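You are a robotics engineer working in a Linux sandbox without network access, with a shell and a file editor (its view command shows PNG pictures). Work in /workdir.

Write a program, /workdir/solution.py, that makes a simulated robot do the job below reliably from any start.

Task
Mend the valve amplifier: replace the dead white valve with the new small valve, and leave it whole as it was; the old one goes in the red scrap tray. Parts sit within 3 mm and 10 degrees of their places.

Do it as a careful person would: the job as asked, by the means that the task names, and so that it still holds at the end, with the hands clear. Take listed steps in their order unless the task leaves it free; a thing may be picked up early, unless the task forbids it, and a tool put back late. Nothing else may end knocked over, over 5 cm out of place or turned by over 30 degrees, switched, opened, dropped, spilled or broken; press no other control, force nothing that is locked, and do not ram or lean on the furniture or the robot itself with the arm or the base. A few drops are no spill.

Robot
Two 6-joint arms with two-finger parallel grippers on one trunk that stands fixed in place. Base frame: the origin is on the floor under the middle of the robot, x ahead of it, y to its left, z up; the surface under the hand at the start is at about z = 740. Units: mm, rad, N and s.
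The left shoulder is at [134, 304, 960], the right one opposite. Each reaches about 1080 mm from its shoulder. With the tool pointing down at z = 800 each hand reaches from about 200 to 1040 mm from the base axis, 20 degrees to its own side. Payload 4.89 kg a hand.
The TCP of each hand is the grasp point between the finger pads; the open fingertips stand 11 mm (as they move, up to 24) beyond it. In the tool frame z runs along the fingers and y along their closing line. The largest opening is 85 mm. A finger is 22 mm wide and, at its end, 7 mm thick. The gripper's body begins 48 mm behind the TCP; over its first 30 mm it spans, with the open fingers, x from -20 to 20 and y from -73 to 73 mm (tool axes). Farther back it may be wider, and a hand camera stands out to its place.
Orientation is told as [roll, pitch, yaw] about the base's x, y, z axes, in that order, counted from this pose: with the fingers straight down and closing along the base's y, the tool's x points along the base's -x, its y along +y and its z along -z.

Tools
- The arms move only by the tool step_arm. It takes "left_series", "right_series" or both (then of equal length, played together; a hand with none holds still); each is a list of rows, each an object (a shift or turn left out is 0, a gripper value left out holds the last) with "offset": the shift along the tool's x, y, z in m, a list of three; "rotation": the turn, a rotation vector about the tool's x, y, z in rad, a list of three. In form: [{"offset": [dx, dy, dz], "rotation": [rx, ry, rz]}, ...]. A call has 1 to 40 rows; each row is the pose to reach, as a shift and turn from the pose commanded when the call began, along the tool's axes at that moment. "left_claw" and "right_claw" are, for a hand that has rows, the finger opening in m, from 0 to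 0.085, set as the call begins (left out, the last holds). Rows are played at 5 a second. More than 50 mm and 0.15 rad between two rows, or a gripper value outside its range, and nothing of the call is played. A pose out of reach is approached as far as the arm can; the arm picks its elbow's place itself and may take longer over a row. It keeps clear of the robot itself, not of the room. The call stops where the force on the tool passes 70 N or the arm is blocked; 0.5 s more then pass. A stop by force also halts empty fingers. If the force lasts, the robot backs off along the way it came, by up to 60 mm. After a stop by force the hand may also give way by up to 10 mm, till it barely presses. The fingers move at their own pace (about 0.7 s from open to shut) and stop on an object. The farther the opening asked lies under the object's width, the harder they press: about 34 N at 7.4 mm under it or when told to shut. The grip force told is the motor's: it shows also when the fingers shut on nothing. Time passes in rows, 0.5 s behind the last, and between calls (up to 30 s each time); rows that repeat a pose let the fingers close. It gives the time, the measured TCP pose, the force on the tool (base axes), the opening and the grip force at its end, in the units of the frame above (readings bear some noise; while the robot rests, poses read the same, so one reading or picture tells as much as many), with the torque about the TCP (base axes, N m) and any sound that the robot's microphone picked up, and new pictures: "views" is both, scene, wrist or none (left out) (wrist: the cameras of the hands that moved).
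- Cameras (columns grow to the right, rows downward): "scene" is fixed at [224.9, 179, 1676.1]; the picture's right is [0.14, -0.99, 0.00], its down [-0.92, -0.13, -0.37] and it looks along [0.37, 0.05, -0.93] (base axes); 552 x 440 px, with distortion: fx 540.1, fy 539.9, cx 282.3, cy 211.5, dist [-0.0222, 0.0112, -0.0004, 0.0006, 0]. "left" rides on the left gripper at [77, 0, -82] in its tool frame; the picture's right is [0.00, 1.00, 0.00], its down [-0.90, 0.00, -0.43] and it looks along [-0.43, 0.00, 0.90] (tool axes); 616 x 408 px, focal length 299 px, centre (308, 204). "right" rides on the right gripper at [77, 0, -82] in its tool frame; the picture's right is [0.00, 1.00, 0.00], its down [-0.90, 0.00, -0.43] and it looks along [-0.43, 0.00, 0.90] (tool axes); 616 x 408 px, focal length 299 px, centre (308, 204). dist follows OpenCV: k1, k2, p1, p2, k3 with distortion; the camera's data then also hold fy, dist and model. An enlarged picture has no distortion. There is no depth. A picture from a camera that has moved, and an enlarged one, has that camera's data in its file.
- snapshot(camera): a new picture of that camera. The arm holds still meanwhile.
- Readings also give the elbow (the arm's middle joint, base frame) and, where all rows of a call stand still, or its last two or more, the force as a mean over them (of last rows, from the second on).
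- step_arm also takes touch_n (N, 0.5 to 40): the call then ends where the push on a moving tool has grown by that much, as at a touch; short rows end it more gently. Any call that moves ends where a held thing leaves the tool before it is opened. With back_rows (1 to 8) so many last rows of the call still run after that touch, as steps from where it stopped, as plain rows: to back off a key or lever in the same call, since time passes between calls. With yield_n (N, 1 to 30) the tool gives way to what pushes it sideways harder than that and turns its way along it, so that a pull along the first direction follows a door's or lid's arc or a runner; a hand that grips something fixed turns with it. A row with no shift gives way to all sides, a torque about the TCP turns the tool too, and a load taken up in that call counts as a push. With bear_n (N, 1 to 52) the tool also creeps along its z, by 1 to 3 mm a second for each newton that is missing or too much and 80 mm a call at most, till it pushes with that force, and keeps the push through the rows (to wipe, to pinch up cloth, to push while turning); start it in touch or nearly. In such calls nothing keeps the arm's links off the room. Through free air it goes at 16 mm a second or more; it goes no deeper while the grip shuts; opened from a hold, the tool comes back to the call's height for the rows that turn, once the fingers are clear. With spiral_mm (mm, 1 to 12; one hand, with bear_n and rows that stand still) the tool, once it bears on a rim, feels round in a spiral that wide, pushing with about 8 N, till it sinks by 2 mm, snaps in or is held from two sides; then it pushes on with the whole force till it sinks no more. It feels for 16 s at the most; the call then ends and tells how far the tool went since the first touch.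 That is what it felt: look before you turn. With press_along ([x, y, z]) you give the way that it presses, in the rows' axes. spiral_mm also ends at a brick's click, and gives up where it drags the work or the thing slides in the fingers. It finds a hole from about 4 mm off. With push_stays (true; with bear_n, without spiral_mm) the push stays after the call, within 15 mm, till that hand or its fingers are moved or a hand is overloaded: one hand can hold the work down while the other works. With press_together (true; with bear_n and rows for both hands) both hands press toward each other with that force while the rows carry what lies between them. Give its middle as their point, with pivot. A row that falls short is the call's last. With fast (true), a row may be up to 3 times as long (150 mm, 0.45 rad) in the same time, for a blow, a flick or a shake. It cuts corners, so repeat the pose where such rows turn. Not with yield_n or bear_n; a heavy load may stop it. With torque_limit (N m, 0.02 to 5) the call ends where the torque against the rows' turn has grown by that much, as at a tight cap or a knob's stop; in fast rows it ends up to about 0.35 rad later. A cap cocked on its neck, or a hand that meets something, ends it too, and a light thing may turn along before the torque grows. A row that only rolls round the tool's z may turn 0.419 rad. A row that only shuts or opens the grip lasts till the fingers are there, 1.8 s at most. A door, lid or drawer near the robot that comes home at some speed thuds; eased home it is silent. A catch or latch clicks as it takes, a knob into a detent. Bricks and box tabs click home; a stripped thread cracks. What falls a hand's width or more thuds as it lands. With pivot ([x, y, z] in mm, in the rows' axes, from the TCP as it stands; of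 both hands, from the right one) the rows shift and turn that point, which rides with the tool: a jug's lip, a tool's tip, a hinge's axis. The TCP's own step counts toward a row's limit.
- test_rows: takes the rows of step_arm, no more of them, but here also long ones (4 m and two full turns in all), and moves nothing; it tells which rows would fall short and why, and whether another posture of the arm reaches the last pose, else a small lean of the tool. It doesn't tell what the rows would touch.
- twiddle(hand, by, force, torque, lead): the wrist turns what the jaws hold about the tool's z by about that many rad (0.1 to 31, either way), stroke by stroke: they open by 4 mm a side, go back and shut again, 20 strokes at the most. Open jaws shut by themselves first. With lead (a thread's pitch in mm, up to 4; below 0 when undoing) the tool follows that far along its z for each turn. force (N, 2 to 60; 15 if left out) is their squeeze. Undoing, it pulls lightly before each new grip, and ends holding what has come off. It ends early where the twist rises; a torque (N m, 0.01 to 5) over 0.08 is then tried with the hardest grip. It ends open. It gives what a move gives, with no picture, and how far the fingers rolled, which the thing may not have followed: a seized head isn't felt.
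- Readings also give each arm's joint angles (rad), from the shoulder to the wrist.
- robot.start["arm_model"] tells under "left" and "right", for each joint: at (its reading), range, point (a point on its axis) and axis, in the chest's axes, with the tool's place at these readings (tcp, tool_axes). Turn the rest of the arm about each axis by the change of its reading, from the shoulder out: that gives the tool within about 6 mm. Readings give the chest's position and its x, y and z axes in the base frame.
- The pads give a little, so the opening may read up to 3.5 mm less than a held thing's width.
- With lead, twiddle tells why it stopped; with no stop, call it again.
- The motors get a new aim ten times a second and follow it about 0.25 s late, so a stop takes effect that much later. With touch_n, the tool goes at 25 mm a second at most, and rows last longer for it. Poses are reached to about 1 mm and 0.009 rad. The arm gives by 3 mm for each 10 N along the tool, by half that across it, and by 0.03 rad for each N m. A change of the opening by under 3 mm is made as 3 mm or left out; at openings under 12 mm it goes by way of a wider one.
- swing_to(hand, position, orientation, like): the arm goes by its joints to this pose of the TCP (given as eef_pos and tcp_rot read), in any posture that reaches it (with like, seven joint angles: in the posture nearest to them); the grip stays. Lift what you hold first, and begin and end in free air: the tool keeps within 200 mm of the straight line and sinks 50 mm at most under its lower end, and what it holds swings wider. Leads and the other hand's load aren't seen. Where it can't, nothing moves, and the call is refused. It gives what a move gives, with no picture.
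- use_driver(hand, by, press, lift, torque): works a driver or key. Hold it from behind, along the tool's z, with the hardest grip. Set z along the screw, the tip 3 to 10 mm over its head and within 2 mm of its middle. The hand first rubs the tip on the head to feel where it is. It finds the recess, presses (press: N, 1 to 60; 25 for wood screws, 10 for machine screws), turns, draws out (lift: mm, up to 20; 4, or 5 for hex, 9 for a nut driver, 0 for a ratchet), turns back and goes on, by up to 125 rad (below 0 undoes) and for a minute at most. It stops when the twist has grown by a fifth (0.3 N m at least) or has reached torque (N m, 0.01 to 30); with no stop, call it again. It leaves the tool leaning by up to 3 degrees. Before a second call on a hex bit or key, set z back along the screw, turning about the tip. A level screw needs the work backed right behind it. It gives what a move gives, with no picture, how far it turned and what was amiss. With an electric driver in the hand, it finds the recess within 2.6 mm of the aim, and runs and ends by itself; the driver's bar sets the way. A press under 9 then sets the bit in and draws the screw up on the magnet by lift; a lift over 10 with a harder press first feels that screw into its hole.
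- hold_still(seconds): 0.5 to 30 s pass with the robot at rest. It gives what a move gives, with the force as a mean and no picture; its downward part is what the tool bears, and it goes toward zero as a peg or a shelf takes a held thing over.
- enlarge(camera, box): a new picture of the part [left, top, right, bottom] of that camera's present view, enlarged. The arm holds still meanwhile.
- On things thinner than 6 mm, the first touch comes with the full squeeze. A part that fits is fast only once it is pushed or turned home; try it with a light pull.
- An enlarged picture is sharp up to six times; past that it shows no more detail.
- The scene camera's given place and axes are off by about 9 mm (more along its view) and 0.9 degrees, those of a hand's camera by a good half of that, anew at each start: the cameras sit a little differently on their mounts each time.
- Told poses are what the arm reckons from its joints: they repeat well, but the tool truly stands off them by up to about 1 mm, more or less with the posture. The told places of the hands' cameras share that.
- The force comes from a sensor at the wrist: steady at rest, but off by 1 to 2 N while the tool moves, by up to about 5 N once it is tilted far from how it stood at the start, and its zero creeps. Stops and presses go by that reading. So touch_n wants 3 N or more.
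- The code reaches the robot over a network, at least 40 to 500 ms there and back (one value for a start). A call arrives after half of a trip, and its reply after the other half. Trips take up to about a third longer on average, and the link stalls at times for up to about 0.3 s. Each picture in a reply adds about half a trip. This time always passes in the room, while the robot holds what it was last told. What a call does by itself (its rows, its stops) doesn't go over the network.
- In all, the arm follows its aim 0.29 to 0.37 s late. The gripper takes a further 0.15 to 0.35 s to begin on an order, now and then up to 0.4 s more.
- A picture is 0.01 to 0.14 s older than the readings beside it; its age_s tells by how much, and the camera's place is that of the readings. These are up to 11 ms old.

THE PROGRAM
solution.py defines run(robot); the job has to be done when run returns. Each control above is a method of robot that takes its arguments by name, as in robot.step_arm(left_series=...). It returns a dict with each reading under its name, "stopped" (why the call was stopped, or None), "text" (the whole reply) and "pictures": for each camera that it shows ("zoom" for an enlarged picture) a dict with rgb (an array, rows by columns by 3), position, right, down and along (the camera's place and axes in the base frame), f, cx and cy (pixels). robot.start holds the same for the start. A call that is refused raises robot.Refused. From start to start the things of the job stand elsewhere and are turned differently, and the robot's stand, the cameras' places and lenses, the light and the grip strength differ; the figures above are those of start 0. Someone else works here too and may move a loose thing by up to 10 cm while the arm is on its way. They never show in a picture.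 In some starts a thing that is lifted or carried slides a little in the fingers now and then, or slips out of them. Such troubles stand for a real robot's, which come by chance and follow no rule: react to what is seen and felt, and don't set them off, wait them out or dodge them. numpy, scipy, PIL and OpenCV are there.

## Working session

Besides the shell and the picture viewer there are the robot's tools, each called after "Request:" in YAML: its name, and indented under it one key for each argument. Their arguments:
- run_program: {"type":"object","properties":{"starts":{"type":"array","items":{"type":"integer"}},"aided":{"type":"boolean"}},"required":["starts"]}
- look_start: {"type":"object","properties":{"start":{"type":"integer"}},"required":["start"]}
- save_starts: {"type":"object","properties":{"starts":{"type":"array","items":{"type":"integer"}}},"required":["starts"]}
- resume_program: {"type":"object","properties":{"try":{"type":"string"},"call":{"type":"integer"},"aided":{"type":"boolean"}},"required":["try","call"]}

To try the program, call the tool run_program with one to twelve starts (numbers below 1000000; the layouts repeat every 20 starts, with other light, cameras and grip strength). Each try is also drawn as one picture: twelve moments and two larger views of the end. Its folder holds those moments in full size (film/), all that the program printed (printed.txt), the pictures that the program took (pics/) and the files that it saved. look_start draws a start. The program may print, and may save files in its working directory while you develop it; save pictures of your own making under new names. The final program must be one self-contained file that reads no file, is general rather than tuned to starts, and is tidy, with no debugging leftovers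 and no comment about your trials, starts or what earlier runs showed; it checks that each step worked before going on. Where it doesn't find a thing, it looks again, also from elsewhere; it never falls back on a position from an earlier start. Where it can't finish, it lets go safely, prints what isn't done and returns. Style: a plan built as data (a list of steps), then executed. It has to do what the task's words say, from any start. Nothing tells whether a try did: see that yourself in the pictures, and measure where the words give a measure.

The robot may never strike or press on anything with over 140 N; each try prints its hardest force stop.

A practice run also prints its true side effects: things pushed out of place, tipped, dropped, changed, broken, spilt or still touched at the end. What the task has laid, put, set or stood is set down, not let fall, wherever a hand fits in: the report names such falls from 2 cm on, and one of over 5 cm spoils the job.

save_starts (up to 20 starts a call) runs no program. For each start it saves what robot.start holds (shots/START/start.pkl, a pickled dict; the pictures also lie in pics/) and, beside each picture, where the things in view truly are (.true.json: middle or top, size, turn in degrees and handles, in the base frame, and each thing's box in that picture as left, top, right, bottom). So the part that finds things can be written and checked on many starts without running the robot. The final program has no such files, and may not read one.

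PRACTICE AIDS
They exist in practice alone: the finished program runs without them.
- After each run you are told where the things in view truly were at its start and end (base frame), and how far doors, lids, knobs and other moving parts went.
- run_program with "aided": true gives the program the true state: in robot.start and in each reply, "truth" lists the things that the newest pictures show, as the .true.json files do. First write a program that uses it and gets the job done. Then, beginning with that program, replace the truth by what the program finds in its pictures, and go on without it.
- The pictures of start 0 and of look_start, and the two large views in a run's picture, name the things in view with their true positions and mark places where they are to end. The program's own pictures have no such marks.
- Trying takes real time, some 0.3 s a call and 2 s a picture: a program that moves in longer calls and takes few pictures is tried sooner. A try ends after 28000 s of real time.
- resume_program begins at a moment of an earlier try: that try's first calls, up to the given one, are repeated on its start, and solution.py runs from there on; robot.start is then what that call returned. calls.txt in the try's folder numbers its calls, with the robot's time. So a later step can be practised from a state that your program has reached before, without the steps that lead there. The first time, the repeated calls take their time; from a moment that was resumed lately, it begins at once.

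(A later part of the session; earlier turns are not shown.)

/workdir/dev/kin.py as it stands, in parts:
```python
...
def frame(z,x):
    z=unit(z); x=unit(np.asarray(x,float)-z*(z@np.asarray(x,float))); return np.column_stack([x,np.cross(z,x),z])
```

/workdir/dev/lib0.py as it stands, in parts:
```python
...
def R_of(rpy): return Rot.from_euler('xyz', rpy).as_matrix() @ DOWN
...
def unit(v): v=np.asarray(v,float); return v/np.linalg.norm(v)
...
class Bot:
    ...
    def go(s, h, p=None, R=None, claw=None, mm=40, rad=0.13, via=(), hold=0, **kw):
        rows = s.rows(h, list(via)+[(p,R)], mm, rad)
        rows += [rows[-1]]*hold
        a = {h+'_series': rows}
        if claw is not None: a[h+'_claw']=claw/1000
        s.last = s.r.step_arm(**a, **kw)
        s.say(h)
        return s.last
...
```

Request:
run_program:
  starts: [1,2,3,4,5,6,7,8,9,10,11,12]
  aided: true

```text
start 1: the program ran to its end; ended at 23 s after 16 calls; force stops 0; side effects: none; picture: runs/007_start1/film.png
truly, at the start (base frame, mm): big power valve middle [825.0, 232.0, 848.0], turned -90.0 degrees; big power valve middle [825.0, 292.0, 848.0], turned -90.0 degrees; new small valve middle [772.0, 471.0, 756.0], turned 113.0 degrees; blue shielding can middle [825.0, 115.0, 841.0], turned -90.0 degrees; dead white valve middle [825.0, 115.0, 839.0], turned -90.0 degrees; scrap tray top [773.0, -78.0, 744.0], turned -92.0 degrees
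truly, at the end (base frame, mm): big power valve middle [825.0, 232.0, 848.0], turned -90.0 degrees; big power valve middle [825.0, 292.0, 848.0], turned -90.0 degrees; new small valve middle [772.0, 471.0, 756.0], turned 113.0 degrees; blue shielding can middle [825.0, 115.0, 841.0], turned -90.0 degrees; scrap tray top [773.0, -78.0, 744.0], turned -92.0 degrees; valve amplifier chassis middle [856.0, 170.0, 803.0], turned -90.0 degrees; red scrap tray middle [773.0, -78.0, 756.0], turned -92.0 degrees; valve leaflet middle [1078.0, 178.0, 873.0], turned -91.0 degrees; valve block middle [835.0, 392.0, 751.0], turned -98.0 degrees; yellow jack plug middle [838.0, -193.0, 747.0], turned 179.0 degrees; red jack plug middle [794.0, -211.0, 747.0], turned 179.0 degrees; green jack plug middle [882.0, -209.0, 747.0], turned 179.0 degrees; purple jack plug middle [926.0, -199.0, 747.0], turned 179.0 degrees
blue  2.8 [-49.0, -25.0, 997.0] ([49.0, 25.0, -156.0], -90.0, 0) 70.4 0.0  
blue  7.7 [-32.0, -16.0, 945.0] ([32.0, 16.0, -104.0], -90.0, 0) 0.0 26.7  
blue  9.3 [-32.0, -17.0, 945.0] ([32.0, 17.0, -104.0], -90.0, 0) 70.8 0.0  
blue  10.2 [-32.0, -17.0, 945.0] ([32.0, 17.0, -104.0], -90.0, 0) 70.8 0.0  
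dead  11.2 [-32.0, -17.0, 946.0] ([32.0, 17.0, -106.0], -90.0, 0) 70.8 0.0  
dead  15.5 [-24.0, -13.0, 916.0] ([24.0, 13.0, -77.0], -90.0, 0) 0.0 28.4  
dead  17.5 [-170.0, -100.0, 850.0] ([170.0, 100.0, -10.0], -90.0, 0) 0.0 27.6  
dead  19.1 [-99.0, -100.0, 950.0] ([99.0, 100.0, -110.0], -90.0, 0) 0.0 28.5  
dead  20.6 [-100.0, 0.0, 950.0] ([100.0, -0.0, -111.0], -90.0, 0) 0.0 28.8  
dead  21.8 [-46.0, -1.0, 950.0] ([46.0, 1.0, -111.0], -90.0, 0) 0.0 28.7  
dead  22.8 [-42.0, -1.0, 942.0] ([42.0, 1.0, -103.0], -90.0, 0) 0.0 28.3

start 2: the program ran to its end; ended at 48 s after 24 calls; force stops 0; side effects: dead valve is still touched; picture: runs/007_start2/film.png
truly, at the start (base frame, mm): big power valve middle [725.0, 332.0, 848.0], turned -90.0 degrees; big power valve middle [725.0, 392.0, 848.0], turned -90.0 degrees; new small valve middle [882.0, 558.0, 756.0], turned 102.0 degrees; blue shielding can middle [725.0, 215.0, 841.0], turned -90.0 degrees; dead white valve middle [725.0, 215.0, 839.0], turned -90.0 degrees; scrap tray top [733.0, 14.0, 744.0], turned -81.0 degrees; red jack plug middle [694.0, -111.0, 747.0], turned 179.0 degrees; red scrap tray middle [733.0, 14.0, 756.0], turned -81.0 degrees; yellow jack plug middle [738.0, -93.0, 747.0], turned 179.0 degrees; valve block middle [626.0, 505.0, 751.0], turned -84.0 degrees; green jack plug middle [782.0, -109.0, 747.0], turned 179.0 degrees; purple jack plug middle [826.0, -99.0, 747.0], turned 179.0 degrees
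truly, at the end (base frame, mm): big power valve middle [725.0, 332.0, 848.0], turned -90.0 degrees; big power valve middle [725.0, 392.0, 848.0], turned -90.0 degrees; new small valve middle [882.0, 558.0, 756.0], turned 102.0 degrees; blue shielding can middle [577.0, 217.0, 761.0], turned -89.0 degrees; dead white valve middle [708.0, 214.0, 897.0], turned -94.0 degrees; scrap tray top [733.0, 14.0, 744.0], turned -81.0 degrees; valve amplifier chassis middle [756.0, 270.0, 803.0], turned -90.0 degrees; red scrap tray middle [733.0, 14.0, 756.0], turned -81.0 degrees; valve block middle [626.0, 505.0, 751.0], turned -84.0 degrees; yellow jack plug middle [738.0, -93.0, 747.0], turned 179.0 degrees; valve leaflet middle [1053.0, 282.0, 873.0], turned -92.0 degrees; red jack plug middle [694.0, -111.0, 747.0], turned 179.0 degrees; green jack plug middle [782.0, -109.0, 747.0], turned 179.0 degrees; purple jack plug middle [826.0, -99.0, 747.0], turned 179.0 degrees
blue  2.7 [-23.0, -33.0, 995.0] ([23.0, 33.0, -154.0], -90.0, 0) 70.3 0.0  
blue  8.6 [-4.0, -5.0, 886.0] ([5.0, 2.0, -42.0], -90.0, 4) 41.2 34.1  
blue  10.0 [-5.0, -6.0, 895.0] ([5.0, 2.0, -43.0], -90.0, 3) 41.2 33.3  
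blue  12.7 [-151.0, -1.0, 975.0] ([35.0, -1.0, -31.0], -88.0, 41) 40.3 30.8  
blue  15.2 [-170.0, -0.0, 830.0] ([35.0, -1.0, -32.0], -88.0, 41) 40.3 30.6  
blue  17.1 [-170.0, 0.0, 820.0] ([35.0, -0.0, -32.0], -89.0, 41) 40.3 30.7  stopped in row 1 (right hand): the force on the tool changed by as much as was asked; the commanded pose now l
blue  18.9 [-170.0, 0.0, 820.0] ([22.0, 2.0, -59.0], -89.0, 90) 70.3 0.0  
blue  21.0 [-171.0, -1.0, 969.0] ([23.0, 3.0, -208.0], -89.0, 90) 70.3 0.0  
dead  23.1 [-46.0, -1.0, 977.0] ([46.0, 1.0, -137.0], -91.0, 0) 70.3 0.1  
dead  29.0 [-6.0, -2.0, 875.0] ([6.0, 1.0, -32.0], -91.0, 2) 29.7 34.8  
dead  30.5 [-6.0, -4.0, 887.0] ([6.0, 1.0, -33.0], -91.0, 3) 29.7 34.8  
dead  33.1 [-150.0, 0.0, 972.0] ([6.0, -0.0, -32.0], -91.0, 2) 29.1 34.6  
dead  35.9 [-170.0, -99.0, 827.0] ([6.0, 0.0, -33.0], -91.0, 2) 29.1 35.2  
dead  37.9 [-170.0, -99.0, 816.0] ([6.0, 0.0, -33.0], -92.0, 2) 29.1 34.7  stopped in row 1 (right hand): the force on the tool changed by as much as was asked; the commanded pose now l
dead  39.3 [-170.0, -100.0, 850.0] ([6.0, 0.0, -33.0], -92.0, 1) 29.1 34.5  
dead  41.4 [-101.0, -100.0, 950.0] ([6.0, 0.0, -32.0], -92.0, 1) 29.1 34.9  
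dead  43.3 [-100.0, -0.0, 950.0] ([6.0, 0.0, -33.0], -92.0, 2) 29.1 34.9  
dead  45.3 [-34.0, -0.0, 950.0] ([7.0, 0.0, -32.0], -94.0, 1) 28.8 34.5  
dead  46.7 [-24.0, -2.0, 930.0] ([6.0, 1.0, -33.0], -94.0, 1) 28.8 34.1

start 3: the program ran to its end; ended at 47 s after 24 calls; force stops 0; side effects: dead valve is still touched; picture: runs/007_start3/film.png
truly, at the start (base frame, mm): big power valve middle [625.0, 332.0, 848.0], turned -90.0 degrees; big power valve middle [625.0, 392.0, 848.0], turned -90.0 degrees; new small valve middle [721.0, 613.0, 756.0], turned 40.0 degrees; blue shielding can middle [625.0, 215.0, 841.0], turned -90.0 degrees; dead white valve middle [625.0, 215.0, 839.0], turned -90.0 degrees; scrap tray top [566.0, 22.0, 744.0], turned -100.0 degrees; red scrap tray middle [566.0, 22.0, 756.0], turned -100.0 degrees; red jack plug middle [594.0, -111.0, 747.0], turned 179.0 degrees; yellow jack plug middle [638.0, -93.0, 747.0], turned 179.0 degrees; green jack plug middle [682.0, -109.0, 747.0], turned 179.0 degrees
truly, at the end (base frame, mm): big power valve middle [625.0, 332.0, 848.0], turned -90.0 degrees; big power valve middle [625.0, 392.0, 848.0], turned -90.0 degrees; new small valve middle [721.0, 613.0, 756.0], turned 40.0 degrees; blue shielding can middle [455.0, 214.0, 786.0], turned -90.0 degrees; dead white valve middle [626.0, 215.0, 866.0], turned -96.0 degrees; scrap tray top [566.0, 22.0, 744.0], turned -100.0 degrees; valve amplifier chassis middle [656.0, 270.0, 803.0], turned -90.0 degrees; red scrap tray middle [566.0, 22.0, 756.0], turned -100.0 degrees; valve leaflet middle [909.0, 328.0, 873.0], turned -82.0 degrees; valve block middle [633.0, 497.0, 751.0], turned -82.0 degrees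; yellow jack plug middle [638.0, -93.0, 747.0], turned 179.0 degrees; red jack plug middle [594.0, -111.0, 747.0], turned 179.0 degrees; green jack plug middle [682.0, -109.0, 747.0], turned 179.0 degrees; purple jack plug middle [726.0, -99.0, 747.0], turned 179.0 degrees
blue  2.5 [-0.0, 0.0, 980.0] ([0.0, -0.0, -139.0], -90.0, 0) 70.4 0.0  
blue  8.1 [0.0, 0.0, 886.0] ([-0.0, -0.0, -25.0], -91.0, 0) 40.4 31.2 pop 
blue  10.1 [0.0, -0.0, 975.0] ([-0.0, 0.0, -24.0], -90.0, 0) 40.4 30.8  
blue  12.6 [-150.0, -0.0, 974.0] ([0.0, 0.0, -24.0], -90.0, 0) 40.4 30.8  
blue  14.9 [-170.0, -1.0, 830.0] ([0.0, -0.0, -24.0], -90.0, 0) 40.4 31.3  
blue  17.1 [-170.0, -1.0, 810.0] ([0.0, -0.0, -24.0], -90.0, 0) 40.4 30.6  stopped in row 1 (right hand): the force on the tool changed by as much as was asked; the commanded pose now l
blue  18.8 [-170.0, -1.0, 810.0] ([0.0, -0.0, -24.0], -90.0, 0) 70.8 0.1  
blue  20.7 [-170.0, -1.0, 960.0] ([0.0, -0.0, -174.0], -90.0, 0) 70.8 0.2  
dead  22.8 [0.0, 0.0, 980.0] ([-0.0, -0.0, -141.0], -90.0, 0) 70.8 0.1  
dead  28.6 [1.0, -0.0, 882.0] ([0.0, -0.0, -24.0], -90.0, 0) 28.8 30.7 pop 
dead  30.5 [-0.0, -0.0, 972.0] ([0.0, 0.0, -24.0], -91.0, 0) 28.8 31.1  
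dead  32.8 [-150.0, -0.0, 973.0] ([0.0, 0.0, -24.0], -90.0, 0) 28.8 30.7  
dead  35.5 [-170.0, -101.0, 827.0] ([0.0, -0.0, -24.0], -90.0, 0) 28.8 31.4  
dead  37.8 [-170.0, -100.0, 807.0] ([1.0, -0.0, -24.0], -90.0, 0) 28.8 31.4  stopped in row 1 (right hand): the force on the tool changed by as much as was asked; the commanded pose now l
dead  39.3 [-170.0, -100.0, 850.0] ([0.0, 0.0, -24.0], -90.0, 0) 28.8 30.4  
dead  41.1 [-100.0, -100.0, 949.0] ([1.0, 0.0, -24.0], -90.0, 0) 28.8 30.5  
dead  43.0 [-101.0, 0.0, 951.0] ([1.0, -0.0, -24.0], -96.0, 0) 28.8 31.2  
dead  44.7 [0.0, -1.0, 951.0] ([1.0, -0.0, -24.0], -96.0, 0) 28.8 31.4  
dead  46.2 [0.0, 0.0, 890.0] ([1.0, -0.0, -23.0], -96.0, 0) 28.8 31.0

start 4: the program ran to its end; ended at 45 s after 24 calls; force stops 0; side effects: dead valve is still touched; picture: runs/007_start4/film.png
truly, at the start (base frame, mm): big power valve middle [675.0, 232.0, 848.0], turned -90.0 degrees; big power valve middle [675.0, 292.0, 848.0], turned -90.0 degrees; new small valve middle [495.0, 314.0, 756.0], turned -118.0 degrees; blue shielding can middle [675.0, 115.0, 841.0], turned -90.0 degrees; dead white valve middle [675.0, 115.0, 839.0], turned -90.0 degrees; scrap tray top [602.0, -85.0, 744.0], turned -88.0 degrees; red scrap tray middle [602.0, -85.0, 756.0], turned -88.0 degrees; red jack plug middle [644.0, -211.0, 747.0], turned 179.0 degrees; yellow jack plug middle [688.0, -193.0, 747.0], turned 179.0 degrees; valve amplifier chassis middle [706.0, 170.0, 803.0], turned -90.0 degrees; green jack plug middle [732.0, -209.0, 747.0], turned 179.0 degrees; valve block middle [783.0, 444.0, 751.0], turned -100.0 degrees; purple jack plug middle [776.0, -199.0, 747.0], turned 179.0 degrees
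truly, at the end (base frame, mm): big power valve middle [675.0, 232.0, 848.0], turned -90.0 degrees; big power valve middle [675.0, 292.0, 848.0], turned -90.0 degrees; new small valve middle [495.0, 314.0, 756.0], turned -118.0 degrees; blue shielding can middle [504.0, 116.0, 786.0], turned -90.0 degrees; dead white valve middle [675.0, 115.0, 867.0], turned -84.0 degrees; scrap tray top [602.0, -85.0, 744.0], turned -88.0 degrees; valve amplifier chassis middle [706.0, 170.0, 803.0], turned -90.0 degrees; red scrap tray middle [602.0, -85.0, 756.0], turned -88.0 degrees; valve leaflet middle [974.0, 245.0, 873.0], turned -88.0 degrees; purple jack plug middle [776.0, -199.0, 747.0], turned 179.0 degrees; valve block middle [783.0, 444.0, 751.0], turned -100.0 degrees
blue  2.0 [-0.0, -0.0, 980.0] ([0.0, 0.0, -139.0], -90.0, 0) 70.5 0.1  
blue  8.0 [0.0, 1.0, 884.0] ([-0.0, 0.0, -28.0], -90.0, 1) 40.3 19.8 pop 
blue  9.8 [0.0, -0.0, 976.0] ([-0.0, 0.0, -29.0], -90.0, 1) 40.3 36.3  
blue  12.3 [-150.0, 0.0, 975.0] ([-1.0, 0.0, -28.0], -90.0, 1) 40.3 36.7  
blue  14.5 [-170.0, -0.0, 830.0] ([-0.0, 0.0, -28.0], -90.0, 0) 40.3 37.0  
blue  16.4 [-170.0, 0.0, 814.0] ([-1.0, -0.0, -28.0], -90.0, 0) 40.3 36.3  stopped in row 1 (right hand): the force on the tool changed by as much as was asked; the commanded pose now l
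blue  18.1 [-170.0, 0.0, 814.0] ([-1.0, 0.0, -28.0], -90.0, 0) 70.7 0.1  
blue  19.9 [-170.0, -1.0, 964.0] ([-1.0, 2.0, -178.0], -90.0, 0) 70.7 0.0  
dead  21.9 [-0.0, 0.0, 980.0] ([0.0, -0.0, -141.0], -90.0, 0) 70.7 0.0  
dead  27.5 [-0.0, -0.0, 881.0] ([-1.0, 0.0, -24.0], -90.0, 0) 28.9 36.6 pop 
dead  29.4 [-0.0, -0.0, 972.0] ([-1.0, 0.0, -24.0], -90.0, 1) 28.9 36.7  
dead  31.6 [-150.0, -0.0, 972.0] ([-0.0, 0.0, -23.0], -90.0, 0) 28.9 36.7  
dead  34.2 [-170.0, -100.0, 827.0] ([-1.0, -0.0, -23.0], -90.0, 0) 28.9 37.0  
dead  36.4 [-170.0, -100.0, 806.0] ([-1.0, -0.0, -23.0], -84.0, 1) 28.9 36.7  stopped in row 1 (right hand): the force on the tool changed by as much as was asked; the commanded pose now l
dead  37.8 [-170.0, -100.0, 849.0] ([-1.0, 0.0, -23.0], -84.0, 0) 28.9 36.8  
dead  39.7 [-100.0, -101.0, 950.0] ([-1.0, -0.0, -23.0], -84.0, 0) 28.9 37.0  
dead  41.3 [-101.0, 1.0, 949.0] ([-0.0, -0.0, -23.0], -83.0, 0) 28.9 36.5  
dead  43.1 [1.0, -1.0, 951.0] ([-1.0, -0.0, -24.0], -84.0, 0) 28.9 37.3  
dead  44.5 [-0.0, -0.0, 890.0] ([-1.0, 0.0, -23.0], -84.0, 0) 28.9 37.0

start 5: the program ran to its end; ended at 40 s after 24 calls; force stops 0; side effects: dead valve is still touched; picture: runs/007_start5/film.png
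truly, at the start (base frame, mm): big power valve middle [675.0, 232.0, 848.0], turned -90.0 degrees; big power valve middle [675.0, 292.0, 848.0], turned -90.0 degrees; new small valve middle [771.0, 514.0, 756.0], turned 62.0 degrees; blue shielding can middle [675.0, 115.0, 841.0], turned -90.0 degrees; dead white valve middle [675.0, 115.0, 839.0], turned -90.0 degrees; scrap tray top [674.0, -74.0, 744.0], turned -84.0 degrees; red scrap tray middle [674.0, -74.0, 756.0], turned -84.0 degrees
truly, at the end (base frame, mm): big power valve middle [675.0, 232.0, 848.0], turned -90.0 degrees; big power valve middle [675.0, 292.0, 848.0], turned -90.0 degrees; new small valve middle [771.0, 514.0, 756.0], turned 62.0 degrees; blue shielding can middle [505.0, 116.0, 786.0], turned -90.0 degrees; dead white valve middle [675.0, 115.0, 868.0], turned -90.0 degrees; scrap tray top [674.0, -74.0, 744.0], turned -84.0 degrees; valve amplifier chassis middle [706.0, 170.0, 803.0], turned -90.0 degrees; red scrap tray middle [674.0, -74.0, 756.0], turned -84.0 degrees; valve leaflet middle [961.0, 85.0, 873.0], turned -99.0 degrees; valve block middle [757.0, 397.0, 751.0], turned -119.0 degrees; yellow jack plug middle [688.0, -193.0, 747.0], turned 179.0 degrees; red jack plug middle [644.0, -211.0, 747.0], turned 179.0 degrees; green jack plug middle [732.0, -209.0, 747.0], turned 179.0 degrees; purple jack plug middle [776.0, -199.0, 747.0], turned 179.0 degrees
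blue  2.2 [-0.0, 0.0, 980.0] ([0.0, -0.0, -139.0], -90.0, 0) 70.6 0.0  
blue  7.1 [-0.0, 1.0, 884.0] ([-1.0, 0.0, -25.0], -90.0, 0) 40.3 37.2 pop 
blue  8.7 [-0.0, -0.0, 976.0] ([-1.0, 0.0, -25.0], -90.0, 0) 40.3 36.6  
blue  10.8 [-150.0, -0.0, 974.0] ([-1.0, 0.0, -24.0], -90.0, 0) 40.3 37.2  
blue  12.9 [-170.0, 1.0, 830.0] ([0.0, -0.0, -44.0], -90.0, 0) 40.3 37.4  
blue  14.0 [-170.0, 1.0, 830.0] ([0.0, -0.0, -44.0], -90.0, 0) 40.3 37.4  stopped in row 1 (right hand): the force on the tool changed by as much as was asked; the commanded pose now l
blue  15.4 [-170.0, 1.0, 830.0] ([-0.0, 0.0, -44.0], -90.0, 0) 70.9 0.0  
blue  17.1 [-170.0, 1.0, 980.0] ([-0.0, 0.0, -194.0], -90.0, 0) 70.9 0.0  
dead  18.9 [1.0, 1.0, 980.0] ([-1.0, -1.0, -141.0], -90.0, 0) 70.9 0.1  
dead  24.2 [0.0, 0.0, 882.0] ([-1.0, 1.0, -23.0], -90.0, 1) 28.8 38.1  
dead  25.8 [0.0, -0.0, 972.0] ([-1.0, 0.0, -22.0], -90.0, 1) 28.8 37.9  
dead  28.0 [-150.0, -0.0, 971.0] ([-1.0, 0.0, -23.0], -90.0, 0) 28.8 38.1  
dead  30.4 [-169.0, -99.0, 827.0] ([-1.0, 0.0, -23.0], -90.0, 1) 28.8 37.8  
dead  32.4 [-170.0, -100.0, 806.0] ([-1.0, 0.0, -23.0], -90.0, 1) 28.8 37.7  stopped in row 1 (right hand): the force on the tool changed by as much as was asked; the commanded pose now l
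dead  33.6 [-171.0, -100.0, 850.0] ([-0.0, -0.0, -22.0], -90.0, 0) 28.8 37.4  
dead  35.5 [-100.0, -100.0, 950.0] ([-1.0, -0.0, -23.0], -90.0, 1) 28.8 37.5  
dead  37.0 [-100.0, 0.0, 951.0] ([-1.0, 1.0, -23.0], -90.0, 1) 28.8 37.6  
dead  38.5 [-0.0, -0.0, 949.0] ([-1.0, 0.0, -23.0], -90.0, 0) 28.8 37.6  
dead  39.7 [0.0, 0.0, 891.0] ([-0.0, -0.0, -23.0], -90.0, 0) 28.8 37.6

start 6: the program ran to its end; ended at 45 s after 24 calls; force stops 0; side effects: dead valve is still touched; picture: runs/007_start6/film.png
truly, at the start (base frame, mm): big power valve middle [625.0, 332.0, 848.0], turned -90.0 degrees; big power valve middle [625.0, 392.0, 848.0], turned -90.0 degrees; new small valve middle [751.0, 545.0, 756.0], turned -177.0 degrees; blue shielding can middle [625.0, 215.0, 841.0], turned -90.0 degrees; dead white valve middle [625.0, 215.0, 839.0], turned -90.0 degrees; scrap tray top [704.0, 27.0, 744.0], turned -80.0 degrees; valve block middle [610.0, 503.0, 751.0], turned -106.0 degrees; red jack plug middle [594.0, -111.0, 747.0], turned 179.0 degrees; yellow jack plug middle [638.0, -93.0, 747.0], turned 179.0 degrees; valve amplifier chassis middle [656.0, 270.0, 803.0], turned -90.0 degrees; green jack plug middle [682.0, -109.0, 747.0], turned 179.0 degrees
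truly, at the end (base frame, mm): big power valve middle [625.0, 332.0, 848.0], turned -90.0 degrees; big power valve middle [625.0, 392.0, 848.0], turned -90.0 degrees; new small valve middle [751.0, 545.0, 756.0], turned -177.0 degrees; blue shielding can middle [454.0, 215.0, 786.0], turned -90.0 degrees; dead white valve middle [625.0, 215.0, 866.0], turned -90.0 degrees; scrap tray top [704.0, 27.0, 744.0], turned -80.0 degrees; valve amplifier chassis middle [656.0, 270.0, 803.0], turned -90.0 degrees; red scrap tray middle [704.0, 27.0, 756.0], turned -80.0 degrees; valve block middle [610.0, 503.0, 751.0], turned -106.0 degrees; valve leaflet middle [916.0, 364.0, 873.0], turned -85.0 degrees; yellow jack plug middle [638.0, -93.0, 747.0], turned 179.0 degrees; red jack plug middle [594.0, -111.0, 747.0], turned 179.0 degrees; green jack plug middle [682.0, -109.0, 747.0], turned 179.0 degrees; purple jack plug middle [726.0, -99.0, 747.0], turned 179.0 degrees
blue  2.5 [-1.0, 0.0, 980.0] ([1.0, -0.0, -139.0], -90.0, 0) 70.5 0.0  
blue  8.2 [0.0, -0.0, 885.0] ([-0.0, 0.0, -24.0], -89.0, 0) 40.5 35.6 pop 
blue  9.8 [0.0, -0.0, 974.0] ([-0.0, 0.0, -24.0], -90.0, 0) 40.5 35.2  
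blue  12.1 [-150.0, 1.0, 975.0] ([1.0, -0.0, -24.0], -90.0, 0) 40.5 35.1  
blue  15.1 [-169.0, -1.0, 830.0] ([0.0, -0.0, -24.0], -90.0, 0) 40.5 35.6  
blue  17.2 [-170.0, -0.0, 810.0] ([0.0, 0.0, -24.0], -90.0, 0) 40.5 35.5  stopped in row 1 (right hand): the force on the tool changed by as much as was asked; the commanded pose now l
blue  19.6 [-170.0, -0.0, 811.0] ([-1.0, 0.0, -25.0], -90.0, 0) 70.8 0.1  
blue  21.3 [-170.0, -0.0, 961.0] ([-1.0, 0.0, -175.0], -90.0, 0) 70.8 0.1  
dead  23.1 [0.0, -0.0, 980.0] ([-0.0, 0.0, -141.0], -90.0, 0) 70.8 0.1  
dead  28.4 [0.0, 0.0, 880.0] ([-0.0, -0.0, -23.0], -90.0, 1) 28.8 35.8  
dead  30.1 [0.0, -0.0, 972.0] ([-0.0, 0.0, -24.0], -90.0, 1) 28.8 35.7  
dead  32.4 [-150.0, -1.0, 972.0] ([0.0, 1.0, -23.0], -90.0, 1) 28.8 35.5  
dead  35.0 [-170.0, -100.0, 827.0] ([0.0, -0.0, -23.0], -90.0, 1) 28.8 35.7  
dead  37.0 [-170.0, -99.0, 806.0] ([-0.0, 0.0, -23.0], -90.0, 0) 28.8 35.7  stopped in row 1 (right hand): the force on the tool changed by as much as was asked; the commanded pose now l
dead  38.3 [-169.0, -101.0, 850.0] ([-1.0, -0.0, -23.0], -90.0, 1) 28.8 35.3  
dead  40.0 [-101.0, -100.0, 950.0] ([0.0, -0.0, -23.0], -90.0, 1) 28.8 35.9  
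dead  41.5 [-99.0, 0.0, 950.0] ([-1.0, 1.0, -23.0], -90.0, 1) 28.8 35.3  
dead  43.0 [-1.0, 0.0, 951.0] ([-0.0, 1.0, -23.0], -90.0, 0) 28.8 35.7  
dead  44.3 [0.0, 0.0, 890.0] ([-0.0, -0.0, -23.0], -90.0, 0) 28.8 35.3

start 7: the program ran to its end; ended at 49 s after 24 calls; force stops 0; side effects: dead valve is still touched; picture: runs/007_start7/film.png
truly, at the start (base frame, mm): big power valve middle [675.0, 282.0, 848.0], turned -90.0 degrees; big power valve middle [675.0, 342.0, 848.0], turned -90.0 degrees; new small valve middle [710.0, 562.0, 756.0], turned 55.0 degrees; blue shielding can middle [675.0, 165.0, 841.0], turned -90.0 degrees; dead white valve middle [675.0, 165.0, 839.0], turned -90.0 degrees; scrap tray top [715.0, -25.0, 744.0], turned -76.0 degrees; valve block middle [618.0, 462.0, 751.0], turned -92.0 degrees; red jack plug middle [644.0, -161.0, 747.0], turned 179.0 degrees; red scrap tray middle [715.0, -25.0, 756.0], turned -76.0 degrees; yellow jack plug middle [688.0, -143.0, 747.0], turned 179.0 degrees
truly, at the end (base frame, mm): big power valve middle [675.0, 282.0, 848.0], turned -90.0 degrees; big power valve middle [675.0, 342.0, 848.0], turned -90.0 degrees; new small valve middle [710.0, 562.0, 756.0], turned 55.0 degrees; blue shielding can middle [504.0, 165.0, 786.0], turned -90.0 degrees; dead white valve middle [675.0, 165.0, 865.0], turned -79.0 degrees; scrap tray top [715.0, -25.0, 744.0], turned -76.0 degrees; valve amplifier chassis middle [706.0, 220.0, 803.0], turned -90.0 degrees; red scrap tray middle [715.0, -25.0, 756.0], turned -76.0 degrees; valve leaflet middle [926.0, 115.0, 873.0], turned -92.0 degrees; valve block middle [618.0, 462.0, 751.0], turned -92.0 degrees; red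 jack plug middle [644.0, -161.0, 747.0], turned 179.0 degrees; purple jack plug middle [776.0, -149.0, 747.0], turned 179.0 degrees
blue  2.5 [-0.0, -0.0, 980.0] ([0.0, 0.0, -139.0], -90.0, 0) 70.4 0.2  
blue  8.7 [-1.0, 0.0, 884.0] ([-1.0, 1.0, -24.0], -90.0, 0) 40.5 35.4 pop 
blue  10.7 [-0.0, 0.0, 976.0] ([-1.0, -0.0, -24.0], -90.0, 0) 40.5 36.1  
blue  13.1 [-149.0, -0.0, 975.0] ([-1.0, 0.0, -24.0], -90.0, 1) 40.5 35.6  
blue  15.4 [-170.0, -0.0, 830.0] ([-1.0, 0.0, -24.0], -90.0, 0) 40.5 36.2  
blue  17.8 [-170.0, -0.0, 810.0] ([-1.0, 0.0, -24.0], -90.0, 0) 40.5 35.8  stopped in row 1 (right hand): the force on the tool changed by as much as was asked; the commanded pose now l
blue  19.5 [-170.0, -0.0, 810.0] ([-1.0, 0.0, -24.0], -90.0, 0) 70.7 0.1  
blue  21.5 [-171.0, -0.0, 960.0] ([-0.0, 0.0, -174.0], -90.0, 0) 70.7 0.0  
dead  23.7 [0.0, -0.0, 981.0] ([0.0, 0.0, -142.0], -90.0, 0) 70.7 0.1  
dead  29.8 [0.0, -0.0, 882.0] ([0.0, 0.0, -22.0], -90.0, 0) 28.9 36.4 pop 
dead  31.8 [0.0, 0.0, 972.0] ([-0.0, -0.0, -22.0], -90.0, 0) 28.9 35.4  
dead  34.4 [-150.0, 1.0, 972.0] ([0.0, 0.0, -22.0], -90.0, 0) 28.9 35.8  
dead  37.1 [-169.0, -99.0, 827.0] ([0.0, 0.0, -22.0], -90.0, 0) 28.9 35.7  
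dead  39.5 [-170.0, -100.0, 805.0] ([-0.0, 0.0, -22.0], -90.0, 0) 28.9 35.8  stopped in row 1 (right hand): the force on the tool changed by as much as was asked; the commanded pose now l
dead  41.1 [-170.0, -100.0, 850.0] ([-1.0, 1.0, -22.0], -90.0, 0) 28.9 36.1  
dead  43.1 [-100.0, -100.0, 950.0] ([-0.0, -0.0, -22.0], -83.0, 0) 28.9 36.0  
dead  44.9 [-100.0, 0.0, 949.0] ([0.0, -0.0, -24.0], -79.0, 1) 28.6 35.9  
dead  46.7 [0.0, -1.0, 951.0] ([-0.0, 1.0, -24.0], -79.0, 0) 28.6 35.8  
dead  48.2 [0.0, -0.0, 889.0] ([-0.0, 0.0, -24.0], -79.0, 0) 28.6 35.2

start 8: the program ran to its end; ended at 21 s after 16 calls; force stops 0; side effects: none; picture: runs/007_start8/film.png
truly, at the start (base frame, mm): big power valve middle [825.0, 232.0, 848.0], turned -90.0 degrees; big power valve middle [825.0, 292.0, 848.0], turned -90.0 degrees; new small valve middle [728.0, 454.0, 756.0], turned -76.0 degrees; blue shielding can middle [825.0, 115.0, 841.0], turned -90.0 degrees; dead white valve middle [825.0, 115.0, 839.0], turned -90.0 degrees; scrap tray top [909.0, -87.0, 744.0], turned -85.0 degrees
truly, at the end (base frame, mm): big power valve middle [825.0, 232.0, 848.0], turned -90.0 degrees; big power valve middle [825.0, 292.0, 848.0], turned -90.0 degrees; new small valve middle [728.0, 454.0, 756.0], turned -76.0 degrees; blue shielding can middle [825.0, 115.0, 841.0], turned -90.0 degrees; scrap tray top [909.0, -87.0, 744.0], turned -85.0 degrees; valve amplifier chassis middle [856.0, 170.0, 803.0], turned -90.0 degrees; red scrap tray middle [909.0, -87.0, 756.0], turned -85.0 degrees; valve block middle [859.0, 394.0, 751.0], turned -75.0 degrees; yellow jack plug middle [838.0, -193.0, 747.0], turned 179.0 degrees; red jack plug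 middle [794.0, -211.0, 747.0], turned 179.0 degrees; green jack plug middle [882.0, -209.0, 747.0], turned 179.0 degrees; valve leaflet middle [1170.0, 89.0, 873.0], turned -91.0 degrees; purple jack plug middle [926.0, -199.0, 747.0], turned 179.0 degrees
blue  2.9 [-52.0, -23.0, 1002.0] ([52.0, 23.0, -161.0], -90.0, 0) 70.4 0.1  
blue  7.1 [-33.0, -15.0, 946.0] ([33.0, 15.0, -105.0], -90.0, 0) 0.0 27.1  
blue  8.6 [-34.0, -16.0, 946.0] ([34.0, 16.0, -105.0], -90.0, 0) 70.1 0.0  
blue  9.5 [-34.0, -16.0, 946.0] ([34.0, 16.0, -104.0], -90.0, 0) 70.1 0.0  
dead  10.4 [-34.0, -16.0, 947.0] ([34.0, 16.0, -108.0], -90.0, 0) 70.4 0.0  
dead  14.4 [-24.0, -12.0, 917.0] ([24.0, 12.0, -78.0], -90.0, 0) 0.0 27.4  
dead  16.3 [-170.0, -100.0, 850.0] ([170.0, 100.0, -11.0], -90.0, 0) 0.0 27.4  
dead  17.8 [-100.0, -100.0, 949.0] ([100.0, 100.0, -110.0], -90.0, 0) 0.0 27.9  
dead  19.1 [-100.0, 0.0, 950.0] ([100.0, -0.0, -111.0], -90.0, 0) 0.0 27.0  
dead  20.2 [-46.0, -1.0, 950.0] ([46.0, 1.0, -111.0], -90.0, 0) 0.0 28.1  
dead  21.1 [-42.0, -2.0, 942.0] ([42.0, 2.0, -103.0], -90.0, 0) 0.0 27.4

start 9: the program ran to its end; ended at 46 s after 24 calls; force stops 0; side effects: dead valve is still touched; picture: runs/007_start9/film.png
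truly, at the start (base frame, mm): big power valve middle [575.0, 282.0, 848.0], turned -90.0 degrees; big power valve middle [575.0, 342.0, 848.0], turned -90.0 degrees; new small valve middle [673.0, 445.0, 756.0], turned -54.0 degrees; blue shielding can middle [575.0, 165.0, 841.0], turned -90.0 degrees; dead white valve middle [575.0, 165.0, 839.0], turned -90.0 degrees; scrap tray top [605.0, -24.0, 744.0], turned -88.0 degrees; valve block middle [518.0, 453.0, 751.0], turned -126.0 degrees; red scrap tray middle [605.0, -24.0, 756.0], turned -88.0 degrees; red jack plug middle [544.0, -161.0, 747.0], turned 179.0 degrees; yellow jack plug middle [588.0, -143.0, 747.0], turned 179.0 degrees; green jack plug middle [632.0, -159.0, 747.0], turned 179.0 degrees; purple jack plug middle [676.0, -149.0, 747.0], turned 179.0 degrees; valve amplifier chassis middle [606.0, 220.0, 803.0], turned -90.0 degrees
truly, at the end (base frame, mm): big power valve middle [575.0, 282.0, 848.0], turned -90.0 degrees; big power valve middle [575.0, 342.0, 848.0], turned -90.0 degrees; new small valve middle [673.0, 445.0, 756.0], turned -54.0 degrees; blue shielding can middle [404.0, 164.0, 786.0], turned -90.0 degrees; dead white valve middle [575.0, 165.0, 866.0], turned -90.0 degrees; scrap tray top [605.0, -24.0, 744.0], turned -88.0 degrees; valve amplifier chassis middle [606.0, 220.0, 803.0], turned -90.0 degrees; red scrap tray middle [605.0, -24.0, 756.0], turned -88.0 degrees; valve block middle [518.0, 453.0, 751.0], turned -126.0 degrees; valve leaflet middle [908.0, 223.0, 873.0], turned -86.0 degrees; purple jack plug middle [676.0, -149.0, 747.0], turned 179.0 degrees
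blue  2.2 [-1.0, 0.0, 980.0] ([1.0, 0.0, -139.0], -90.0, 0) 70.3 0.1  
blue  8.3 [-0.0, -0.0, 885.0] ([-1.0, -1.0, -25.0], -90.0, 0) 40.3 40.4 pop 
blue  10.1 [0.0, -0.0, 974.0] ([-1.0, -1.0, -24.0], -90.0, 0) 40.3 40.5  
blue  12.8 [-150.0, -0.0, 974.0] ([-0.0, -1.0, -24.0], -90.0, 0) 40.3 39.9  
blue  15.0 [-171.0, 1.0, 830.0] ([-0.0, -1.0, -25.0], -90.0, 0) 40.3 40.4  
blue  17.1 [-170.0, -0.0, 810.0] ([-1.0, -1.0, -24.0], -90.0, 0) 40.3 40.4  stopped in row 1 (right hand): the force on the tool changed by as much as was asked; the commanded pose now l
blue  18.7 [-170.0, -0.0, 810.0] ([-1.0, -1.0, -24.0], -90.0, 0) 71.0 0.1  
blue  20.5 [-171.0, 0.0, 960.0] ([-0.0, -1.0, -174.0], -90.0, 0) 71.0 0.2  
dead  22.5 [0.0, 0.0, 980.0] ([-0.0, -0.0, -140.0], -90.0, 0) 70.3 0.1  
dead  28.4 [0.0, 0.0, 881.0] ([0.0, -0.0, -23.0], -90.0, 0) 28.7 41.0  
dead  30.2 [0.0, 0.0, 972.0] ([-0.0, -0.0, -23.0], -90.0, 0) 28.7 40.5  
dead  32.5 [-150.0, -1.0, 972.0] ([-0.0, -0.0, -23.0], -90.0, 0) 28.7 40.7  
dead  35.2 [-170.0, -100.0, 827.0] ([0.0, -0.0, -24.0], -90.0, 0) 28.7 40.8  
dead  37.4 [-170.0, -100.0, 806.0] ([0.0, -0.0, -23.0], -90.0, 0) 28.7 41.4  stopped in row 1 (right hand): the force on the tool changed by as much as was asked; the commanded pose now l
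dead  38.8 [-170.0, -100.0, 850.0] ([0.0, -0.0, -24.0], -90.0, 1) 28.7 41.0  
dead  40.6 [-101.0, -101.0, 951.0] ([-0.0, -0.0, -23.0], -90.0, 0) 28.7 41.0  
dead  42.2 [-100.0, 0.0, 950.0] ([0.0, -0.0, -24.0], -90.0, 0) 28.7 41.1  
dead  43.9 [0.0, -1.0, 951.0] ([1.0, -0.0, -24.0], -90.0, 0) 28.7 40.6  
dead  45.3 [0.0, 0.0, 890.0] ([0.0, -0.0, -24.0], -90.0, 0) 28.7 40.5

start 10: the program ran to its end; ended at 26 s after 16 calls; force stops 0; side effects: none; picture: runs/007_start10/film.png
truly, at the start (base frame, mm): big power valve middle [825.0, 232.0, 848.0], turned -90.0 degrees; big power valve middle [825.0, 292.0, 848.0], turned -90.0 degrees; new small valve middle [679.0, 409.0, 756.0], turned 68.0 degrees; blue shielding can middle [825.0, 115.0, 841.0], turned -90.0 degrees; dead white valve middle [825.0, 115.0, 839.0], turned -90.0 degrees; scrap tray top [822.0, -74.0, 744.0], turned -78.0 degrees; red scrap tray middle [822.0, -74.0, 756.0], turned -78.0 degrees
truly, at the end (base frame, mm): big power valve middle [825.0, 232.0, 848.0], turned -90.0 degrees; big power valve middle [825.0, 292.0, 848.0], turned -90.0 degrees; new small valve middle [679.0, 409.0, 756.0], turned 68.0 degrees; blue shielding can middle [825.0, 115.0, 841.0], turned -90.0 degrees; dead white valve middle [825.0, 115.0, 839.0], turned -90.0 degrees; scrap tray top [822.0, -74.0, 744.0], turned -78.0 degrees; valve amplifier chassis middle [856.0, 170.0, 803.0], turned -90.0 degrees; red scrap tray middle [822.0, -74.0, 756.0], turned -78.0 degrees; yellow jack plug middle [838.0, -193.0, 747.0], turned 179.0 degrees; red jack plug middle [794.0, -211.0, 747.0], turned 179.0 degrees; valve block middle [912.0, 426.0, 751.0], turned -60.0 degrees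; green jack plug middle [882.0, -209.0, 747.0], turned 179.0 degrees; purple jack plug middle [926.0, -199.0, 747.0], turned 179.0 degrees; valve leaflet middle [1162.0, 245.0, 873.0], turned -86.0 degrees
blue  2.6 [-48.0, -29.0, 999.0] ([48.0, 29.0, -158.0], -90.0, 0) 70.4 0.1  
blue  7.6 [-30.0, -19.0, 945.0] ([30.0, 19.0, -104.0], -90.0, 0) 0.0 26.8  
blue  9.4 [-31.0, -20.0, 945.0] ([31.0, 20.0, -104.0], -90.0, 0) 70.0 0.1  
blue  10.6 [-31.0, -20.0, 945.0] ([31.0, 20.0, -104.0], -90.0, 0) 70.0 0.0  
dead  11.9 [-31.0, -19.0, 946.0] ([31.0, 19.0, -107.0], -90.0, 0) 70.0 0.1  
dead  16.7 [-22.0, -14.0, 917.0] ([22.0, 14.0, -78.0], -90.0, 0) 0.0 27.7  
dead  18.9 [-170.0, -101.0, 850.0] ([170.0, 101.0, -11.0], -90.0, 0) 0.0 27.5  
dead  20.8 [-99.0, -99.0, 949.0] ([99.0, 99.0, -110.0], -90.0, 0) 0.0 27.3  
dead  22.4 [-100.0, -0.0, 950.0] ([100.0, 0.0, -111.0], -90.0, 0) 0.0 27.2  
dead  23.9 [-46.0, -1.0, 950.0] ([46.0, 1.0, -111.0], -90.0, 0) 0.0 27.2  
dead  25.1 [-42.0, -2.0, 942.0] ([42.0, 2.0, -103.0], -90.0, 0) 0.0 27.4

start 11: the program ran to its end; ended at 46 s after 24 calls; force stops 0; side effects: dead valve is still touched; picture: runs/007_start11/film.png
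truly, at the start (base frame, mm): big power valve middle [725.0, 232.0, 848.0], turned -90.0 degrees; big power valve middle [725.0, 292.0, 848.0], turned -90.0 degrees; new small valve middle [576.0, 373.0, 756.0], turned 111.0 degrees; blue shielding can middle [725.0, 115.0, 841.0], turned -90.0 degrees; dead white valve middle [725.0, 115.0, 839.0], turned -90.0 degrees; scrap tray top [756.0, -72.0, 744.0], turned -82.0 degrees; valve block middle [685.0, 394.0, 751.0], turned -96.0 degrees; red scrap tray middle [756.0, -72.0, 756.0], turned -82.0 degrees; red jack plug middle [694.0, -211.0, 747.0], turned 179.0 degrees; yellow jack plug middle [738.0, -193.0, 747.0], turned 179.0 degrees; green jack plug middle [782.0, -209.0, 747.0], turned 179.0 degrees; valve amplifier chassis middle [756.0, 170.0, 803.0], turned -90.0 degrees; purple jack plug middle [826.0, -199.0, 747.0], turned 179.0 degrees
truly, at the end (base frame, mm): big power valve middle [725.0, 232.0, 848.0], turned -90.0 degrees; big power valve middle [725.0, 292.0, 848.0], turned -90.0 degrees; new small valve middle [576.0, 373.0, 756.0], turned 111.0 degrees; blue shielding can middle [555.0, 116.0, 786.0], turned -90.0 degrees; dead white valve middle [725.0, 115.0, 867.0], turned -90.0 degrees; scrap tray top [756.0, -72.0, 744.0], turned -82.0 degrees; valve amplifier chassis middle [756.0, 170.0, 803.0], turned -90.0 degrees; red scrap tray middle [756.0, -72.0, 756.0], turned -82.0 degrees; valve leaflet middle [1004.0, 157.0, 873.0], turned -97.0 degrees; valve block middle [685.0, 394.0, 751.0], turned -96.0 degrees; yellow jack plug middle [738.0, -193.0, 747.0], turned 179.0 degrees; red jack plug middle [694.0, -211.0, 747.0], turned 179.0 degrees; green jack plug middle [782.0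, -209.0, 747.0], turned 179.0 degrees; purple jack plug middle [826.0, -199.0, 747.0], turned 179.0 degrees
blue  2.2 [0.0, -0.0, 980.0] ([-0.0, 0.0, -139.0], -90.0, 0) 70.4 0.2  
blue  7.7 [1.0, 1.0, 884.0] ([0.0, 1.0, -25.0], -90.0, 1) 40.3 42.7 pop 
blue  9.5 [-1.0, 0.0, 975.0] ([-0.0, 1.0, -25.0], -90.0, 0) 40.3 42.4  
blue  11.8 [-150.0, -0.0, 975.0] ([0.0, 0.0, -25.0], -90.0, 0) 40.3 42.3  
blue  14.1 [-170.0, 1.0, 830.0] ([0.0, 1.0, -25.0], -90.0, 1) 40.3 42.6  
blue  16.3 [-170.0, 1.0, 811.0] ([0.0, 1.0, -25.0], -90.0, 0) 40.3 42.7  stopped in row 1 (right hand): the force on the tool changed by as much as was asked; the commanded pose now l
blue  18.0 [-170.0, 0.0, 811.0] ([0.0, 1.0, -25.0], -90.0, 0) 70.4 0.1  
blue  19.8 [-171.0, 0.0, 960.0] ([1.0, 1.0, -174.0], -90.0, 0) 70.4 0.1  
dead  21.9 [-0.0, -0.0, 981.0] ([0.0, 0.0, -142.0], -90.0, 0) 70.4 0.1  
dead  27.4 [0.0, -1.0, 882.0] ([-0.0, 1.0, -23.0], -90.0, 0) 28.8 42.9 pop 
dead  29.2 [0.0, -0.0, 972.0] ([-0.0, 0.0, -23.0], -90.0, 1) 28.8 42.6  
dead  31.7 [-150.0, 1.0, 972.0] ([-0.0, 0.0, -23.0], -90.0, 0) 28.8 43.0  
dead  34.4 [-170.0, -99.0, 827.0] ([0.0, 0.0, -23.0], -90.0, 0) 28.8 42.7  
dead  36.6 [-170.0, -100.0, 806.0] ([-1.0, 1.0, -23.0], -90.0, 1) 28.8 43.1  stopped in row 1 (right hand): the force on the tool changed by as much as was asked; the commanded pose now l
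dead  38.1 [-170.0, -100.0, 849.0] ([-1.0, 0.0, -23.0], -90.0, 0) 28.8 42.2  
dead  40.0 [-100.0, -100.0, 951.0] ([-0.0, 0.0, -23.0], -90.0, 1) 28.8 42.5  
dead  41.6 [-100.0, 0.0, 950.0] ([-0.0, 1.0, -23.0], -90.0, 0) 28.8 43.4  
dead  43.3 [-1.0, -0.0, 950.0] ([-0.0, 0.0, -23.0], -90.0, 0) 28.8 43.1  
dead  44.8 [1.0, -0.0, 890.0] ([-1.0, 0.0, -23.0], -90.0, 0) 28.8 42.9

start 12: the program ran to its end; ended at 49 s after 24 calls; force stops 0; side effects: dead valve is still touched; picture: runs/007_start12/film.png
truly, at the start (base frame, mm): big power valve middle [625.0, 282.0, 848.0], turned -90.0 degrees; big power valve middle [625.0, 342.0, 848.0], turned -90.0 degrees; new small valve middle [499.0, 335.0, 756.0], turned 179.0 degrees; blue shielding can middle [625.0, 165.0, 841.0], turned -90.0 degrees; dead white valve middle [625.0, 165.0, 839.0], turned -90.0 degrees; scrap tray top [751.0, -29.0, 744.0], turned -77.0 degrees; yellow jack plug middle [638.0, -143.0, 747.0], turned 179.0 degrees; red jack plug middle [594.0, -161.0, 747.0], turned 179.0 degrees; red scrap tray middle [751.0, -29.0, 756.0], turned -77.0 degrees; valve block middle [663.0, 467.0, 751.0], turned -70.0 degrees; green jack plug middle [682.0, -159.0, 747.0], turned 179.0 degrees; valve amplifier chassis middle [656.0, 220.0, 803.0], turned -90.0 degrees; purple jack plug middle [726.0, -149.0, 747.0], turned 179.0 degrees
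truly, at the end (base frame, mm): big power valve middle [625.0, 282.0, 848.0], turned -90.0 degrees; big power valve middle [625.0, 342.0, 848.0], turned -90.0 degrees; new small valve middle [499.0, 335.0, 756.0], turned 179.0 degrees; blue shielding can middle [455.0, 165.0, 786.0], turned -90.0 degrees; dead white valve middle [625.0, 165.0, 865.0], turned -80.0 degrees; scrap tray top [751.0, -29.0, 744.0], turned -77.0 degrees; valve amplifier chassis middle [656.0, 220.0, 803.0], turned -90.0 degrees; red scrap tray middle [751.0, -29.0, 756.0], turned -77.0 degrees; valve block middle [663.0, 467.0, 751.0], turned -70.0 degrees; valve leaflet middle [918.0, 335.0, 873.0], turned -84.0 degrees; purple jack plug middle [726.0, -149.0, 747.0], turned 179.0 degrees
blue  1.9 [-1.0, -0.0, 979.0] ([1.0, 0.0, -138.0], -90.0, 0) 70.3 0.0  
blue  8.2 [0.0, 0.0, 884.0] ([-0.0, -0.0, -24.0], -90.0, 0) 40.3 27.4 pop 
blue  10.2 [0.0, -0.0, 975.0] ([-0.0, 0.0, -28.0], -90.0, 0) 40.3 27.9  
blue  12.8 [-150.0, -0.0, 975.0] ([0.0, 0.0, -29.0], -90.0, 0) 40.3 27.8  
blue  15.1 [-169.0, 1.0, 830.0] ([0.0, 0.0, -28.0], -90.0, 0) 40.3 27.7  
blue  17.2 [-170.0, 0.0, 815.0] ([-0.0, 0.0, -29.0], -90.0, 0) 40.3 27.1  stopped in row 1 (right hand): the force on the tool changed by as much as was asked; the commanded pose now l
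blue  19.6 [-170.0, 0.0, 815.0] ([-0.0, 0.0, -29.0], -90.0, 0) 70.8 0.0  
blue  21.6 [-171.0, -0.0, 964.0] ([1.0, 0.0, -178.0], -90.0, 0) 70.8 0.1  
dead  23.8 [0.0, 0.0, 980.0] ([-0.0, -0.0, -141.0], -90.0, 0) 70.8 0.0  
dead  29.7 [-0.0, 0.0, 882.0] ([-0.0, -0.0, -23.0], -90.0, 0) 28.8 27.3 pop 
dead  31.7 [-0.0, 0.0, 972.0] ([-1.0, 0.0, -23.0], -90.0, 0) 28.8 28.0  
dead  34.1 [-150.0, -1.0, 972.0] ([-0.0, -0.0, -23.0], -85.0, 0) 28.8 28.1  
dead  36.9 [-170.0, -100.0, 827.0] ([-1.0, 0.0, -23.0], -82.0, 0) 28.8 27.7  
dead  39.1 [-170.0, -100.0, 806.0] ([-1.0, 0.0, -23.0], -82.0, 0) 28.8 27.9  stopped in row 1 (right hand): the force on the tool changed by as much as was asked; the commanded pose now l
dead  40.8 [-170.0, -100.0, 850.0] ([-1.0, -0.0, -23.0], -82.0, 0) 28.8 27.9  
dead  42.7 [-100.0, -100.0, 950.0] ([-1.0, 0.0, -25.0], -80.0, 0) 28.3 27.5  
dead  44.5 [-100.0, 0.0, 951.0] ([-0.0, 1.0, -26.0], -80.0, 0) 28.3 27.7  
dead  46.2 [0.0, -0.0, 950.0] ([-0.0, 0.0, -26.0], -80.0, 0) 28.3 27.7  
dead  47.8 [0.0, 0.0, 890.0] ([-0.0, 1.0, -25.0], -80.0, 0) 28.3 27.7
```

```bash
cd /workdir && cat dev/lib0.py dev/kin.py - > solution.py <<'EOF'
def run(robot):
    b=Bot(robot); b.say=lambda h:None
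    log=[]
    def snap(cam,name,**k):
        r=robot.snapshot(camera=cam); p=r['pictures'][cam]
        pickle.dump((p,{k:v for k,v in b.last.items() if k!='pictures'}),open(name+'.pkl','wb'))
    b.go('left',[480,330,980],R_of([0,0,0]),claw=45,hold=2)
    # right camera looks along +y
    al=unit([0,1,-0.1]); z=Rot.from_rotvec([-0.445,0,0]).apply(al)
    b.go('right',[480,20,960],frame(z,[0,0,-1]),hold=1)
    snap('right','g_side45')
    b.go('left',None,R_of([0,0,-1.5708]),hold=2); snap('right','g_front45')
    b.go('left',None,None,claw=85,hold=3); snap('right','g_front85')
    b.go('left',None,None,claw=30,hold=3); snap('right','g_front30')
    b.go('right',[450,-350,1100],R_of([0,0,0]))
    b.go('left',[480,330,1050],R_of([0,0,0]),claw=85)
    for i,(p,r) in enumerate([([680,150,1020],[0,0.3,0]),([700,350,1020],[0,0.3,0]),([420,250,900],[0,-0.7,0]),([620,60,950],[0,-0.7,1.4])]):
        b.go('left',p,R_of(r),via=[(np.array([p[0],p[1],1050]),None)],hold=1); snap('left','amp%d'%i)
        b.go('left',[p[0],p[1],1050],R_of([0,0,0]))
EOF
```

```text
(no output)
```

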